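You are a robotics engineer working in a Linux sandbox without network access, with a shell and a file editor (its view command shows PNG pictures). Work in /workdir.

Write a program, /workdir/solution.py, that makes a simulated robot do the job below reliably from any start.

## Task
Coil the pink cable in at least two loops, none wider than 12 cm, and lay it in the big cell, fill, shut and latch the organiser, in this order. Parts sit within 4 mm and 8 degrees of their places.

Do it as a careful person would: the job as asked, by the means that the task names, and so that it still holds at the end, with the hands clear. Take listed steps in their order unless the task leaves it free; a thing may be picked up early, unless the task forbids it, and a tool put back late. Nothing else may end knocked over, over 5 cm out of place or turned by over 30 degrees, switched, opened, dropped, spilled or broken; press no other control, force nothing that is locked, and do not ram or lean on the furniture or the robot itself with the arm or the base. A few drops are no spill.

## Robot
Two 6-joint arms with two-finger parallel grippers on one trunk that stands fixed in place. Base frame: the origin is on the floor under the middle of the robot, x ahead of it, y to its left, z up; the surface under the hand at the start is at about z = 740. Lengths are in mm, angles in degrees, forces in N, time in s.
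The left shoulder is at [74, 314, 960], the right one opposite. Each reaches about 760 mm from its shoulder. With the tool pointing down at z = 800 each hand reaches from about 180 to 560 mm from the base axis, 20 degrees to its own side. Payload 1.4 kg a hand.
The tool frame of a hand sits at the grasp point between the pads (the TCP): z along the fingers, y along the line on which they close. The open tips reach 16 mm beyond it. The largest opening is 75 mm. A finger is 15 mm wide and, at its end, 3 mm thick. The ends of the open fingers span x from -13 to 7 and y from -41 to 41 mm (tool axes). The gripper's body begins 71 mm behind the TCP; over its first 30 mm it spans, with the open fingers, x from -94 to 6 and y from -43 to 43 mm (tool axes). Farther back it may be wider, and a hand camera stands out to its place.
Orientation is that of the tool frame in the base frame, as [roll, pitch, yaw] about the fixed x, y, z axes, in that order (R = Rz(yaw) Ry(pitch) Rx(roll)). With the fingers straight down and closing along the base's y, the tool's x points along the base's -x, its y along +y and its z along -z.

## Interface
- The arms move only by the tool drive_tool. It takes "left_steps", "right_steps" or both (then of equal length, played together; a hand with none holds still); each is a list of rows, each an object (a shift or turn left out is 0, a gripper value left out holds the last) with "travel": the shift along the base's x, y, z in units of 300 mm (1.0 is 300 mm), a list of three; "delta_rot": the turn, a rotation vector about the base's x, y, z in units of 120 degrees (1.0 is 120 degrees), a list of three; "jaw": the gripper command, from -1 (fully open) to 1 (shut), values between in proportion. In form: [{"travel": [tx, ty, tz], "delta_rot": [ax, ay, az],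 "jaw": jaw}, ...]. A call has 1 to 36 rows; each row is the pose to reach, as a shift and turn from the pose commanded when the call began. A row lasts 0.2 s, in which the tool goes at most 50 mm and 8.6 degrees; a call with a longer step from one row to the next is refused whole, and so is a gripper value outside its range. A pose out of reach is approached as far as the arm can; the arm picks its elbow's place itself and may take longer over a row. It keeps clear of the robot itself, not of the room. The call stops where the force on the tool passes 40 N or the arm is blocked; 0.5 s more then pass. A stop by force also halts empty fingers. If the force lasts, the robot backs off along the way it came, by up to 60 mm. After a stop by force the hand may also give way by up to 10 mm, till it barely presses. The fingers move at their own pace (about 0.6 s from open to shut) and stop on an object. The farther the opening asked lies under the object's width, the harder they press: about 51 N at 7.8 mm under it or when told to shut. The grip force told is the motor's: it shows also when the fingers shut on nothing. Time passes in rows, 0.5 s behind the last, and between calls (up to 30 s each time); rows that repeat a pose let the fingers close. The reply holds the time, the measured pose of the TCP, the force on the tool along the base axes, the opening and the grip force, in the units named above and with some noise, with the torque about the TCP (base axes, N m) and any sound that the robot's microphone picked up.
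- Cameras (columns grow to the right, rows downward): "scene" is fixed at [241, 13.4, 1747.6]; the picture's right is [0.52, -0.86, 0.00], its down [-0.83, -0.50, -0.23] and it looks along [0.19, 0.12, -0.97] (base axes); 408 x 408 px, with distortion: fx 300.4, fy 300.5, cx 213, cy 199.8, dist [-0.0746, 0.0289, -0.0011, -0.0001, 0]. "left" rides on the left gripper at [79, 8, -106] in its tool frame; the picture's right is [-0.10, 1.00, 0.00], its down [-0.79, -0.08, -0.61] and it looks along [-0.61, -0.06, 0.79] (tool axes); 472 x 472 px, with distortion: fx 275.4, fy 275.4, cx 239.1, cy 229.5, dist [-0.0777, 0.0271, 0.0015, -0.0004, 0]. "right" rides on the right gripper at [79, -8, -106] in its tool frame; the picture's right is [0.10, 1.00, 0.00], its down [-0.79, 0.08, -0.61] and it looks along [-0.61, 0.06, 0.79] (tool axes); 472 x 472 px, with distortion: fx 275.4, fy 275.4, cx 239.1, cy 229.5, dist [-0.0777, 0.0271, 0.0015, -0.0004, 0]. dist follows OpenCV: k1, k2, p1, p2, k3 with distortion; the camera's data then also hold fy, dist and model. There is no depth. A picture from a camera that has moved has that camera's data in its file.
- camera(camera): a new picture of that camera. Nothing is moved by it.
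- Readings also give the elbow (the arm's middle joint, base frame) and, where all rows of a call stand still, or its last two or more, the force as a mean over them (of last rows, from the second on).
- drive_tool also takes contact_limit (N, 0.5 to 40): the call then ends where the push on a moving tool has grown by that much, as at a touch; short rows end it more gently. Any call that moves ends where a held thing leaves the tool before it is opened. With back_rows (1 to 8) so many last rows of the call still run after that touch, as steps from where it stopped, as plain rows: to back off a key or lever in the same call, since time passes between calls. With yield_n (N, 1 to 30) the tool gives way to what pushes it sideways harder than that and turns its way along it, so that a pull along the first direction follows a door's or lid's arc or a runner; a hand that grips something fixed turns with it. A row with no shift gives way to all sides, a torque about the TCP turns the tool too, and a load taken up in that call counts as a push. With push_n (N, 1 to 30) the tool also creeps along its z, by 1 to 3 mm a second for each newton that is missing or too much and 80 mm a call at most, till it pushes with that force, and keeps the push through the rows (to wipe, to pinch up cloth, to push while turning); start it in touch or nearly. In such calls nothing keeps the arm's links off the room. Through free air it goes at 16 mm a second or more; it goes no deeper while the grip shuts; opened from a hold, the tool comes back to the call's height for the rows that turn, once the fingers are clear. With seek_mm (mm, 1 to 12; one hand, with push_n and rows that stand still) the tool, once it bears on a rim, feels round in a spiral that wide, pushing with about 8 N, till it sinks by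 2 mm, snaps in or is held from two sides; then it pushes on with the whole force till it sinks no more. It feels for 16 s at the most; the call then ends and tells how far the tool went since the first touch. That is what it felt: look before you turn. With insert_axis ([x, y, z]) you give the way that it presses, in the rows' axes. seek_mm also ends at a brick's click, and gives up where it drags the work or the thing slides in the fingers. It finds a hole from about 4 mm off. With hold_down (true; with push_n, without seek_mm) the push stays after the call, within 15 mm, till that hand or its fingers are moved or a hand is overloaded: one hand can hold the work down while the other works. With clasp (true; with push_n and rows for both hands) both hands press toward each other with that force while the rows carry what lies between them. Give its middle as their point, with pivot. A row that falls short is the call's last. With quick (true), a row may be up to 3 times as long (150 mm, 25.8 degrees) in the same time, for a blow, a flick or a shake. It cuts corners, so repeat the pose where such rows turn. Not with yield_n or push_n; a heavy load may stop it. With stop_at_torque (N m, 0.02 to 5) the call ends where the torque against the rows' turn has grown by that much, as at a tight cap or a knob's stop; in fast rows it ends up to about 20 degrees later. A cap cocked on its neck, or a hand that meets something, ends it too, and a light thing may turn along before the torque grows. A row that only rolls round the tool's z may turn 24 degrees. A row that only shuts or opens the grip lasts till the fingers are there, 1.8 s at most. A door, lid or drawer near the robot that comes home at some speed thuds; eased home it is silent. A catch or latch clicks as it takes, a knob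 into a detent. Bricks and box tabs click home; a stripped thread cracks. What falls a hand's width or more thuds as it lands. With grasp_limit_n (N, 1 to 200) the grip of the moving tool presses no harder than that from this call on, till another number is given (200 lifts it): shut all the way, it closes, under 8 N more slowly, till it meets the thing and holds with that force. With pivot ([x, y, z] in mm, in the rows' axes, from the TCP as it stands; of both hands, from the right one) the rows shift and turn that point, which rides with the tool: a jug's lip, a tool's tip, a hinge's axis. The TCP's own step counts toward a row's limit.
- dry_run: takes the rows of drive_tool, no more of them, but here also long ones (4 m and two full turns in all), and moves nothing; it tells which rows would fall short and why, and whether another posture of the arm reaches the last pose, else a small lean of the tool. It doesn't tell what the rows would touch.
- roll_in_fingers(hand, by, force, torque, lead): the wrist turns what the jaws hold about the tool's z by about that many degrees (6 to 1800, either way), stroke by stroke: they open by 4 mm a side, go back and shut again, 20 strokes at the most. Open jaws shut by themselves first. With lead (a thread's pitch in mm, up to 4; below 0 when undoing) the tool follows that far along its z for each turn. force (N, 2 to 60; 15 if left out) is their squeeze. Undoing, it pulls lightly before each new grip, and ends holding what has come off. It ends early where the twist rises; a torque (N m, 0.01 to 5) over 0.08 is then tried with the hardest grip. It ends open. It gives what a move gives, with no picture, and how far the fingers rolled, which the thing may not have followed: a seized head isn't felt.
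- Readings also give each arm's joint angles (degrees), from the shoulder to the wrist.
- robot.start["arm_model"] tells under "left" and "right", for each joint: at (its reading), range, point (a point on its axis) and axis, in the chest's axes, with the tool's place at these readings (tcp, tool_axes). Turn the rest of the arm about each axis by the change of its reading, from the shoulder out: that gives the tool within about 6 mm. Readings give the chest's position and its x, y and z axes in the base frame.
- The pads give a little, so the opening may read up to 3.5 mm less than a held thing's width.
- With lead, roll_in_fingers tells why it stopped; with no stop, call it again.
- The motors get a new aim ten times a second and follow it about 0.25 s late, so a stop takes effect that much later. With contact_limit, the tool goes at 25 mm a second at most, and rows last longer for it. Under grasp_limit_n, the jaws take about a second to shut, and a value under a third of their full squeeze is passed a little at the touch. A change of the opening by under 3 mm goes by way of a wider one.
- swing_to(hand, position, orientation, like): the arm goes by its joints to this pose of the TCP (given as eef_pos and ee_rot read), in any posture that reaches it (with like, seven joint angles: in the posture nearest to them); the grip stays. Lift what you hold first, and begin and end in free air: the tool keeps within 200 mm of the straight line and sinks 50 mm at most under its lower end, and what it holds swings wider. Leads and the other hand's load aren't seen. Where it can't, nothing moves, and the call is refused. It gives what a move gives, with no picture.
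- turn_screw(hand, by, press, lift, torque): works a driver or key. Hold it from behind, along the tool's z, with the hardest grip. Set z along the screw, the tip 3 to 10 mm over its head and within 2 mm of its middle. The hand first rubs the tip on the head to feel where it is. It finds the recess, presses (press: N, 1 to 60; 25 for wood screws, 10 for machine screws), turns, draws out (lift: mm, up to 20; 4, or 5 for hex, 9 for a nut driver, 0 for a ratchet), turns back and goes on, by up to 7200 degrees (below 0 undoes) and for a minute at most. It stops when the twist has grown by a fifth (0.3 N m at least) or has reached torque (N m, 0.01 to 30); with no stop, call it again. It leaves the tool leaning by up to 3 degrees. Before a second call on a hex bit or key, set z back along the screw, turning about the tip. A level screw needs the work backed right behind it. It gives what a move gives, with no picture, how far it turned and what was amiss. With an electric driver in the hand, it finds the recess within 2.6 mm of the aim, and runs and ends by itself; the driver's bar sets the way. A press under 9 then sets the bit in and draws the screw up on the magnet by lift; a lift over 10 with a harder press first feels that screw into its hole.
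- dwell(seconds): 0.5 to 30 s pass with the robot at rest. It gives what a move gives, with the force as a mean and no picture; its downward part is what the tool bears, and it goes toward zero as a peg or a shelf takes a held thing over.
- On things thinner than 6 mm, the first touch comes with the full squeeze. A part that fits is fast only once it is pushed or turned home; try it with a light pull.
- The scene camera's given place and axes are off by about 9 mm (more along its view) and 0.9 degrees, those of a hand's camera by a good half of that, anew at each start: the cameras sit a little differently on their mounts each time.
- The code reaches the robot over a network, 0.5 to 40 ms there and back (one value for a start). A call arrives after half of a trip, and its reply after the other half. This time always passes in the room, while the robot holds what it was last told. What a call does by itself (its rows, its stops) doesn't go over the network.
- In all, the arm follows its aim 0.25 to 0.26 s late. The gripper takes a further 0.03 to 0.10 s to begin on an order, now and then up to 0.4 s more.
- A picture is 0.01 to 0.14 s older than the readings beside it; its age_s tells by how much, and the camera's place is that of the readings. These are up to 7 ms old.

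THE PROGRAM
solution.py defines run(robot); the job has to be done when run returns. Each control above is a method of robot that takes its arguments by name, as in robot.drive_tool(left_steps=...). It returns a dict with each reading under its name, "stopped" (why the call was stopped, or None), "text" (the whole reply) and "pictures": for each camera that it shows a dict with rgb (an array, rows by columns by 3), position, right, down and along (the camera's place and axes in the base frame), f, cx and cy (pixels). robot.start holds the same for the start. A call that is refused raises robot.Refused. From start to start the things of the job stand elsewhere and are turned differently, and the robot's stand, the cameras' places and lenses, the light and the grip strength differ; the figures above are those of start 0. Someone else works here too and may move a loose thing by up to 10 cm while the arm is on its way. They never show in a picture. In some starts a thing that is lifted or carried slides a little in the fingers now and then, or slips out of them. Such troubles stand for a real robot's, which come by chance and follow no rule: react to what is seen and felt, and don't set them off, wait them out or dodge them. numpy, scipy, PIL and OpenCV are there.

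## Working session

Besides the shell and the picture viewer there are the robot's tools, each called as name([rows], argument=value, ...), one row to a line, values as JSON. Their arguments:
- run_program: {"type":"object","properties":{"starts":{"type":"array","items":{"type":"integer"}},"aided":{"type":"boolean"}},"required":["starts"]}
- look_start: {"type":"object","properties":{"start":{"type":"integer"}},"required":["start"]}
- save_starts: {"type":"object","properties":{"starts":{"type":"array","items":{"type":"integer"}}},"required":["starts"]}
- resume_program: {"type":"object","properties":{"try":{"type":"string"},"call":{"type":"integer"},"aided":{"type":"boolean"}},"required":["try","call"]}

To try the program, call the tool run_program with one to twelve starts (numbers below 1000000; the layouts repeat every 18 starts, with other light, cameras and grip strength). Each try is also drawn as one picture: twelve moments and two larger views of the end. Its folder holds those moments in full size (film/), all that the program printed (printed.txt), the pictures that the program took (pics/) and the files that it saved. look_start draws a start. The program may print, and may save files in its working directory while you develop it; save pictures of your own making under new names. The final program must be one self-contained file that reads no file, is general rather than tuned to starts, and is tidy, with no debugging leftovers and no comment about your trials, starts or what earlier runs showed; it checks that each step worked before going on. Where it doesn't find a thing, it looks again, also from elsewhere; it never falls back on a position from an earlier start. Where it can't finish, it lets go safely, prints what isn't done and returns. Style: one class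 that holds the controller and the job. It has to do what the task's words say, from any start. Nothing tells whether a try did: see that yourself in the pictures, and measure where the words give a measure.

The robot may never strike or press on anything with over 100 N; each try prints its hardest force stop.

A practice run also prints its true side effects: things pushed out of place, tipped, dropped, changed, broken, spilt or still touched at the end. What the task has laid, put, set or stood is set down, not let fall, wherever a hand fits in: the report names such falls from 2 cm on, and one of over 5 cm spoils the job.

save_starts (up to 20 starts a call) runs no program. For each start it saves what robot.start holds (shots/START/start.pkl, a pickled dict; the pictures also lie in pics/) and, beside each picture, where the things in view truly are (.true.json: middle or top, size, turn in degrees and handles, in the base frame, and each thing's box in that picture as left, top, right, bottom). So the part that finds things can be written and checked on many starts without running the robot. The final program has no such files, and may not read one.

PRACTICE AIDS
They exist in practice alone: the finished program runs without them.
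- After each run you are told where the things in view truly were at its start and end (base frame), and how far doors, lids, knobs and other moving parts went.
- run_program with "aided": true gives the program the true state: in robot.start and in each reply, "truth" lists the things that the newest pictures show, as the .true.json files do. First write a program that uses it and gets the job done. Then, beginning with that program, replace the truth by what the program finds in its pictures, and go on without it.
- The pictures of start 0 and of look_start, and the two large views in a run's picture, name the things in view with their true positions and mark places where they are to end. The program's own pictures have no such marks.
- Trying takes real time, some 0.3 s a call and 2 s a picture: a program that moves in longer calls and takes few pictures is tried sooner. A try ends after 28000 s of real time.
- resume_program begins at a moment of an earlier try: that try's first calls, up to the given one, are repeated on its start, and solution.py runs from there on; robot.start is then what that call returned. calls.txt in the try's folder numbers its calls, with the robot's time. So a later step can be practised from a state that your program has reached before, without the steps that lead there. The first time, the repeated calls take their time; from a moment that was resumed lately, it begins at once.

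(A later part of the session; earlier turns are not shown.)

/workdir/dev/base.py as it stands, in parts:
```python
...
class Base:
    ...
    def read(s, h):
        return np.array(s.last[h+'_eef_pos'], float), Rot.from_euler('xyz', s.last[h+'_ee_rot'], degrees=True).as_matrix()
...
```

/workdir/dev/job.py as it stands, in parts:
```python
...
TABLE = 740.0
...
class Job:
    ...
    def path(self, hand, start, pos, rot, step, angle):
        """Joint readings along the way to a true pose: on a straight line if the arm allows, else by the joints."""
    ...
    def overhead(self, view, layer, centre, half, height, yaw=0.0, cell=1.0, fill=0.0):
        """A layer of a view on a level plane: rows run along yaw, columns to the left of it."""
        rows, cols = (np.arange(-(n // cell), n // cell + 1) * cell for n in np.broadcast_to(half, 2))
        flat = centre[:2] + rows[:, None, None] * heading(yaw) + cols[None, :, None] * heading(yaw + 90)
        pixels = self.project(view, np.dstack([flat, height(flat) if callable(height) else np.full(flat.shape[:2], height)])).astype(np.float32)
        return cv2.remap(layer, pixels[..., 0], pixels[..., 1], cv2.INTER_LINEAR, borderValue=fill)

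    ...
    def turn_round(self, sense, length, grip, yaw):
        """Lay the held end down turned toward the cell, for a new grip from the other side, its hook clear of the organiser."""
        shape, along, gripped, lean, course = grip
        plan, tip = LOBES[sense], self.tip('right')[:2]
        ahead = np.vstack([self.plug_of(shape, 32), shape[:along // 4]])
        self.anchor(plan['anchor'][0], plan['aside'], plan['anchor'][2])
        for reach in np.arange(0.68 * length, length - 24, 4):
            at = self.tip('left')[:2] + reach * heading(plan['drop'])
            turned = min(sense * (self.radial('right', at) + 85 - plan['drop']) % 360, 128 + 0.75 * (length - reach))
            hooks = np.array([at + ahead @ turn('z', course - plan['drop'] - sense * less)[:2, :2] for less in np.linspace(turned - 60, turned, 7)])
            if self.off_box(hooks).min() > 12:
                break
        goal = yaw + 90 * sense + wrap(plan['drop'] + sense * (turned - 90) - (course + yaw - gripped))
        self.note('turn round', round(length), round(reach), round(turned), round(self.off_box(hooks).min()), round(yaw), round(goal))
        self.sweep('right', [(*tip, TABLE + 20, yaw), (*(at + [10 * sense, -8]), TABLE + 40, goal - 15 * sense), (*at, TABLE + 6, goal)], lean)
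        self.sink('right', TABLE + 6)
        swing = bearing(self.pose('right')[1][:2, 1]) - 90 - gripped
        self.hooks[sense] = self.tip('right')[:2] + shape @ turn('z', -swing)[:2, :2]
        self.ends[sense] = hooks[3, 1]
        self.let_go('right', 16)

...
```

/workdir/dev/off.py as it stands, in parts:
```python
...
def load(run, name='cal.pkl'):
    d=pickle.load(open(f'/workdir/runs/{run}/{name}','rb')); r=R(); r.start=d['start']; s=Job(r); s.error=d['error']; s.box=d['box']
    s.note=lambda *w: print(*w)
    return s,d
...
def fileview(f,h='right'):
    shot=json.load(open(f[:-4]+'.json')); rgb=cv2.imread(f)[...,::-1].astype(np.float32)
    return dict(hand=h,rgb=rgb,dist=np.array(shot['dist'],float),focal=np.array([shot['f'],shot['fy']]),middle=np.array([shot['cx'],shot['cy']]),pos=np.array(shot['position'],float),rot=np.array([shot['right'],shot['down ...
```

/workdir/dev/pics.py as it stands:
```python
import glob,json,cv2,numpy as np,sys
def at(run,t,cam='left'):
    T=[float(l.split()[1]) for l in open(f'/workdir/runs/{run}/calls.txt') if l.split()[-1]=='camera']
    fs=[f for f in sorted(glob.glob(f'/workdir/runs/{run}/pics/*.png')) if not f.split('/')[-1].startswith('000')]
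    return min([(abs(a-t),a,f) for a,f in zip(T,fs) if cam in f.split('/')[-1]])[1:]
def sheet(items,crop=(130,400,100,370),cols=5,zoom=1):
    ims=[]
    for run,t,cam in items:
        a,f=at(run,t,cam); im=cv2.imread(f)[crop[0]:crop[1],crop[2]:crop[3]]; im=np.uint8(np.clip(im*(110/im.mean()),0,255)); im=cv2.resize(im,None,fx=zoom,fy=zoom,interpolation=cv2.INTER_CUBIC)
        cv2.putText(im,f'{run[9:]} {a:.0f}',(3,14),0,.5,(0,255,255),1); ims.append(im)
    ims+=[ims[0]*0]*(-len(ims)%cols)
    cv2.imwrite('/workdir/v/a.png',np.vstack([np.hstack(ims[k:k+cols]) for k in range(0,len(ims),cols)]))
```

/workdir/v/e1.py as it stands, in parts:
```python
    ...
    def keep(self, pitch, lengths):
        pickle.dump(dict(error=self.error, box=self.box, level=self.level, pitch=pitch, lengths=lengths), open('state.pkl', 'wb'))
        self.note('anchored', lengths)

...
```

```bash
cd /workdir; for d in runs/074_* runs/073_*; do echo "${d#runs/} $(awk '/ lid /{f=1} f' $d/log.txt | grep -e 'spy down' -e 'spy (' -e click -e pressed | sed 's/SOUND heard: //; s/\[[^]]*\] //; s/ \[.*//; s/^[0-9.]* //; s/spy //' | tr '\n' '|' | cut -c1-230)"; done | grep -v '[0-9] $'; python - <<'E' 2>/dev/null
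import sys,glob,re; sys.path.insert(0,'/workdir/dev')
from pics import sheet
sheet([('074_start102',608.6,'right'),('074_start100',451,'left'),('074_start100',453.2,'left'),('074_start100',470,'left'),('074_start99',601.7,'right'),('074_start99',581,'left')],(0,400,0,472),3,1.3)
E
grep -n ' own\|left grip\| grip \[\|cable \[' runs/074_start102/log.txt | head -30 | cut -c1-120
```

```text
074_start101 click|down 16.0 -0.0 89.1|pressed|click|(67, 7) -0.0 -0.0 89.1|click|down 0.0 -0.0 16.0|pressed|click|(67, 7) 0.0 -0.0 -0.0|
074_start105 click|down 15.9 -0.0 88.7|pressed|click|(67, 7) -0.0 -0.0 88.7|down 0.0 -0.0 30.0|click|pressed|click|(67, 7) 0.0 -0.0 0.0|
074_start107 click|down 16.0 -0.0 88.5|pressed|click|(67, 7) -0.0 -0.0 88.5|click|down 0.0 -0.0 16.0|pressed|click|(67, 7) 0.0 -0.0 -0.0|
074_start90 click|down 16.0 -0.0 88.5|pressed|click|(67, 7) -0.0 -0.0 88.5|click|down 0.0 -0.0 16.0|pressed|click|(67, 7) 0.0 -0.0 -0.0|
074_start91 click|down 16.0 -0.0 88.6|pressed|click|(67, 7) 0.0 -0.0 88.5|down 0.0 -0.0 27.2|click|pressed|click, click|(67, 7) 0.0 -0.0 -0.0|
074_start92 click|down 16.0 -0.0 88.5|pressed|click|(67, 7) -0.0 -0.0 88.5|down 0.0 -0.0 26.1|click|pressed|click|(67, 7) 0.0 -0.0 0.0|
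074_start93 click|down 16.0 -0.0 88.7|pressed|click|(67, 7) 0.0 -0.0 88.7|click|down 0.0 -0.0 16.0|pressed|click|(67, 7) 0.0 -0.0 0.0|
074_start96 click|down 16.0 -0.0 88.5|pressed|click|(67, 7) -0.0 -0.0 88.5|down 0.0 -0.0 29.6|click|pressed|click|(67, 7) 0.0 -0.0 0.0|
074_start97 down 35.2 -0.0 88.6|click|pressed|click|(67, 7) 0.0 -0.0 88.6|click|down 0.0 -0.0 16.0|pressed|click|(67, 7) 0.0 -0.0 -0.0|
074_start99 click|down 16.0 -0.0 88.8|pressed|click|(67, 7) -0.0 -0.0 88.8|down 0.0 -0.0 36.3|pressed|click|(67, 7) 0.0 -0.0 11.1|click|
073_start73 click|down 15.9 -0.0 89.0|pressed|click|(67, 7) -0.0 -0.0 89.0|click|down 0.0 -0.0 16.0|pressed|click|(67, 7) 0.0 -0.0 -0.0|
073_start74 click|down 16.0 -0.0 110.0|pressed|click|(67, 7) -0.0 -0.0 110.0|click|down 0.0 -0.0 16.0|pressed|click|(67, 7) 0.0 -0.0 -0.0|
073_start76 click|down 16.0 -0.0 88.5|pressed|click|(67, 7) -0.0 -0.0 88.5|click|down 0.0 -0.0 16.0|pressed|click|(67, 7) 0.0 -0.0 -0.0|
073_start79 click|down 16.0 -0.0 88.9|pressed|click|(67, 7) -0.0 -0.0 88.9|click|down 0.0 -0.0 16.0|pressed|click|(67, 7) 0.0 -0.0 -0.0|
073_start80 click|down 16.0 -0.0 88.6|pressed|click|(67, 7) -0.0 -0.0 88.6|click|down 0.0 -0.0 16.0|pressed|click|(67, 7) 0.0 -0.0 -0.0|
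073_start85 click|down 16.0 -0.0 88.6|pressed|click|(67, 7) -0.0 -0.0 88.5|click|down 0.0 -0.0 16.0|pressed|click|(67, 7) 0.0 -0.0 0.0|
073_start86 click|down 16.0 -0.0 88.5|pressed|click|(67, 7) -0.0 -0.0 88.5|click|down 0.0 -0.0 16.0|pressed|click|(67, 7) 0.0 -0.0 -0.0|
073_start88 down 26.7 -0.0 88.5|click|pressed|click|(67, 7) 0.0 -0.0 88.5|down 0.0 -0.0 26.9|click|pressed|click|(67, 7) 0.0 -0.0 -0.0|
7:94.8 cable [500. -11.] -20 16 12 1
8:94.8 cable [480. -70.] -20 12 12 1
9:99.1 cable [500. -11.] -20 16 12 1
10:99.1 cable [480. -70.] -20 12 12 1
12:108.0 cable [500. -11.] -20 16 16 0
13:108.0 cable [480. -70.] -19 12 13 1
14:112.3 cable [500. -11.] -20 16 16 0
15:112.3 cable [480. -70.] -19 12 12 1
17:121.2 cable [499. -12.] -20 16 21 0
18:121.2 cable [480. -71.] -19 12 13 1
19:125.4 cable [499. -12.] -20 16 17 0
20:125.4 cable [480. -71.] -19 12 12 1
22:134.4 cable [500. -11.] -20 17 16 0
23:134.4 cable [480. -70.] -20 12 13 1
24:138.7 cable [500. -11.] -20 17 11 0
25:138.7 cable [480. -70.] -20 12 12 1
27:147.6 cable [500. -11.] -19 16 13 1
28:147.6 cable [480. -70.] -19 12 13 1
29:151.8 cable [500. -11.] -19 16 12 1
30:151.8 cable [480. -70.] -19 12 13 1
32:160.7 cable [500. -12.] -20 17 12 1
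33:160.7 cable [480. -70.] -19 12 12 1
34:164.9 cable [500. -12.] -20 17 12 1
35:164.9 cable [480. -70.] -19 12 12 1
37:173.9 cable [500. -12.] -20 16 12 1
38:173.9 cable [479. -70.] -19 12 12 1
39:178.1 cable [500. -12.] -20 16 13 1
40:178.1 cable [479. -70.] -19 12 13 1
42:186.9 cable [500. -12.] -20 16 20 0
43:186.9 cable [479. -70.] -20 12 12 1
```

View /workdir/v/a.png

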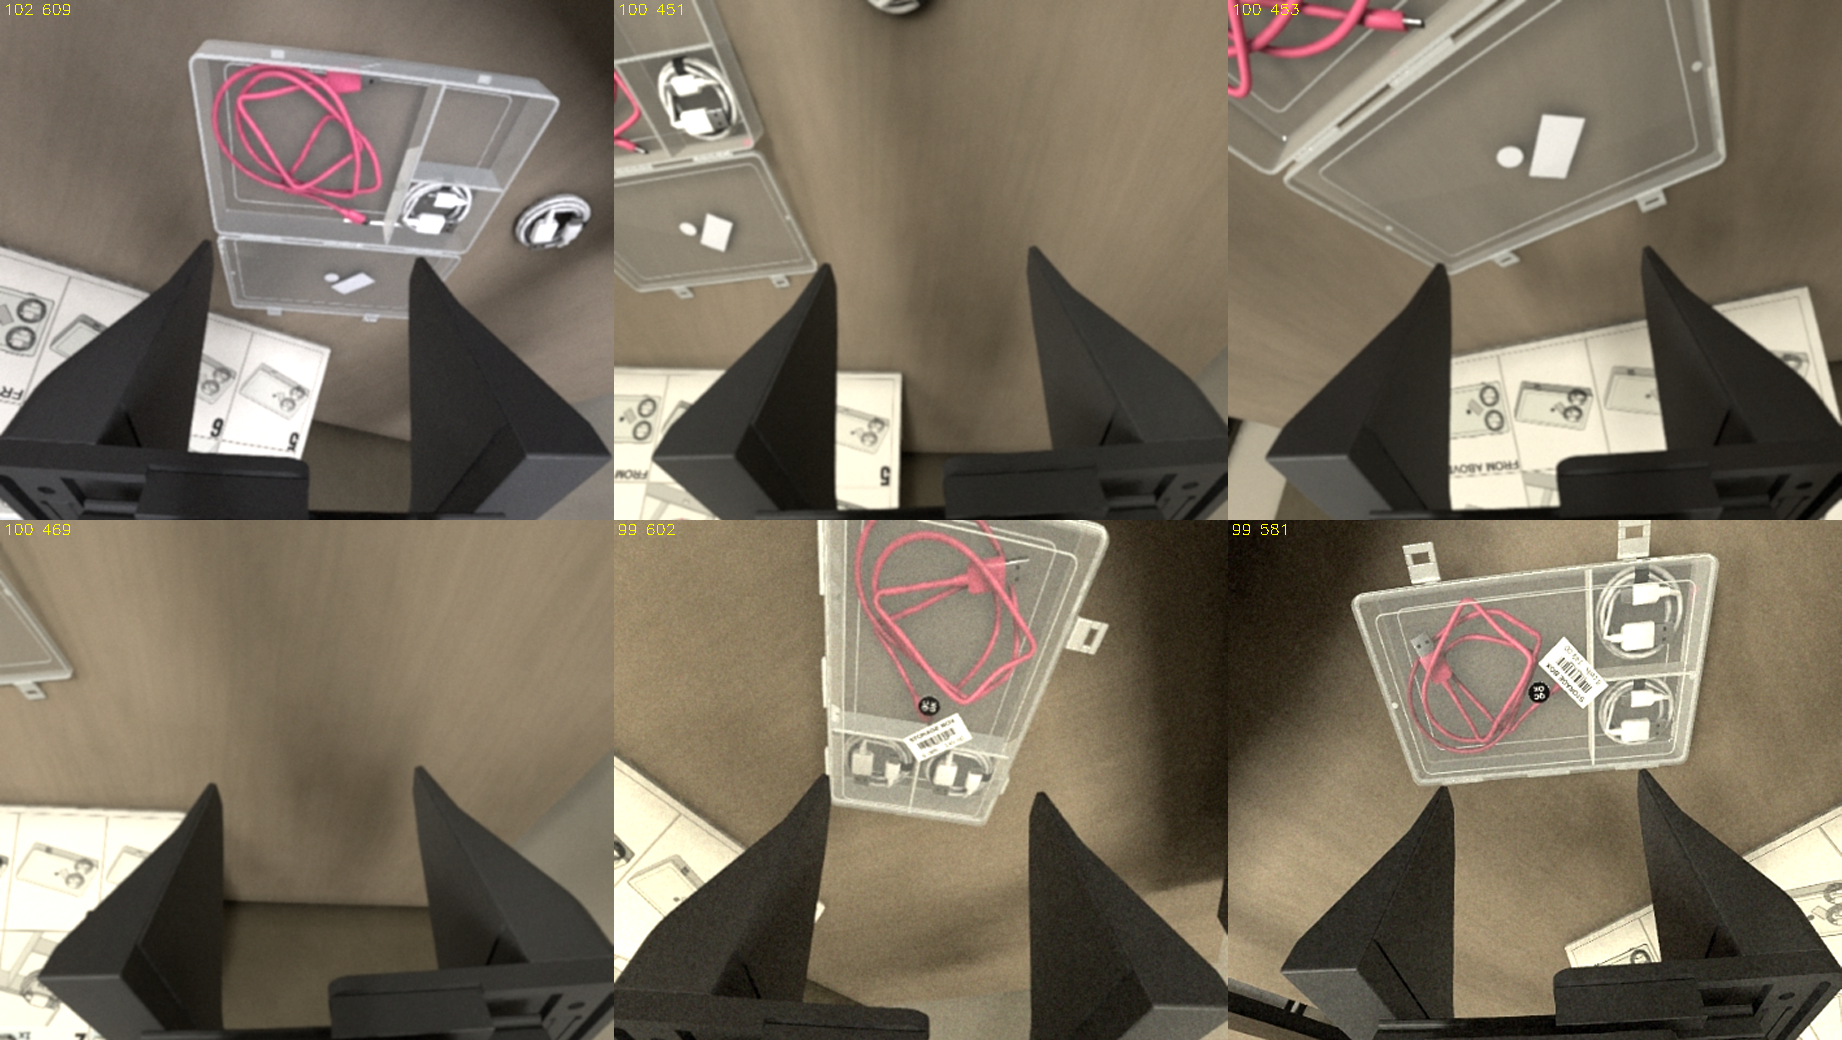

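```bash
cd /workdir; for d in runs/074_*; do echo "${d#runs/074_start} $(awk '/laid/{f=1} f' $d/log.txt | grep -e 'turn round' -e ' hook' -e traced -e stroke -e 'no tail' -e ' tail 1[0-3]' | grep -v 'tail 1[01]. .*bend.*XX' | tail -4 | sed 's/turn round/TR/; s/^[0-9.]* //' | cut -c1-44 | tr '\n' '|')"; done; cat > v/o1.py <<'E'
import sys,glob,re; sys.path.insert(0,'/workdir/dev')
from off import *
import pics
ims=[]
for d in sorted(glob.glob('/workdir/runs/%s_*'%sys.argv[1])):
    run=d.split('/')[-1]; ls=open(d+'/log.txt').read().split('\n')
    h=[k for k,l in enumerate(ls) if ' stroke -1' in l]
    if not h: continue
    t=[float(l.split()[0]) for l in ls[:h[0]] if ' hook ' in l or ' traced ' in l][-1]
    s,_=load(run,'state.pkl'); s.camera=lambda v:(v['pos'],v['rot'])
    v=fileview(pics.at(run,t,'right')[1]); c=s.box[:2]+[-30,-170]
    im=np.uint8(np.clip(s.overhead(v,v['rgb'][...,::-1].copy(),c,130,TABLE+2)*1.3,0,255))[::-1,::-1].copy()
    cv2.putText(im,run[9:]+' '+ls[h[0]].split()[4],(3,14),0,.5,(0,255,255),1); ims.append(im)
sheet(ims,6,'/workdir/v/a.png')
E
python v/o1.py 074 2>&1 | tail -3
```

```text
100 TR 238 178 144 14 -11 -49|traced -25 [ -7.  -17.5] 1.0|tail 120 [  13. -158.] 118 yaw 118 0 30 1.5 |stroke -1 turned 274 can 452|
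101 traced 161 [ 66.9 106.3] 1.0|hook 0.54 [ -4. -10.] -9|tail 120 [  10. -153.] 99 yaw 99 0 30 1.2 be|stroke -1 turned 293 can 473|
102 traced 146 [ -3.5 -22.4] 1.0|hook 0.54 [ -8. -20.] -27|tail 124 [   1. -160.] 133 yaw 133 0 30 1.3 |stroke -1 turned 259 can 453|
105 TR 244 198 162 16 -16 -67|traced -66 [-22.5 -12.4] 0.9512195121951219|tail 120 [  -3. -174.] 136 yaw 136 0 30 1.4 |stroke -1 turned 256 can 459|
107 TR 217 175 157 15 -11 -62|hook 0.48 [-23. -11.] -63|tail 108 [ -12. -140.] 88 yaw 88 0 30 1.4 be|stroke -1 turned 304 can 459|
90 traced 106 [ 45.  147.2] 1.0|hook 0.52 [-10.  -5.] -30|tail 128 [   1. -150.] 129 yaw 129 0 30 1.6 |stroke -1 turned 263 can 462|
91 traced 96 [  6.2 142.1] 1.0|hook 0.57 [-13.  -2.] -30|tail 120 [   2. -170.] 129 yaw 129 0 30 1.6 |stroke -1 turned 263 can 460|
92 traced 114 [ 29.8 136.5] 1.0|hook 0.56 [-6. -3.] -12|tail 120 [   6. -149.] 110 yaw 110 0 30 1.1 |stroke -1 turned 282 can 467|
93 TR 211 184 149 8 -17 -54|traced -30 [-23.5  -3.3] 0.926829268292683|tail 112 [  -8. -141.] 86 yaw 86 0 30 1.4 be|stroke -1 turned 306 can 457|
96 traced 93 [  2.8 142.7] 1.0|hook 0.52 [-9. -1.] -33|tail 120 [   1. -172.] 135 yaw 135 -12 30 1.|stroke -1 turned 257 can 472|
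97 traced -90 [-15.  -22.8] 0.9512195121951219|hook 0.35 [-29. -21.] -63|tail 136 [  -2. -203.] -173 yaw 145 0 30 1.5|stroke -1 turned 247 can 458|
99 traced 29 [  2.7 154.2] 0.9512195121951219|hook 0.53 [-18.   0.] -30|tail 136 [   8. -178.] 155 yaw 155 0 30 1.7 |stroke -1 turned 237 can 451|
```

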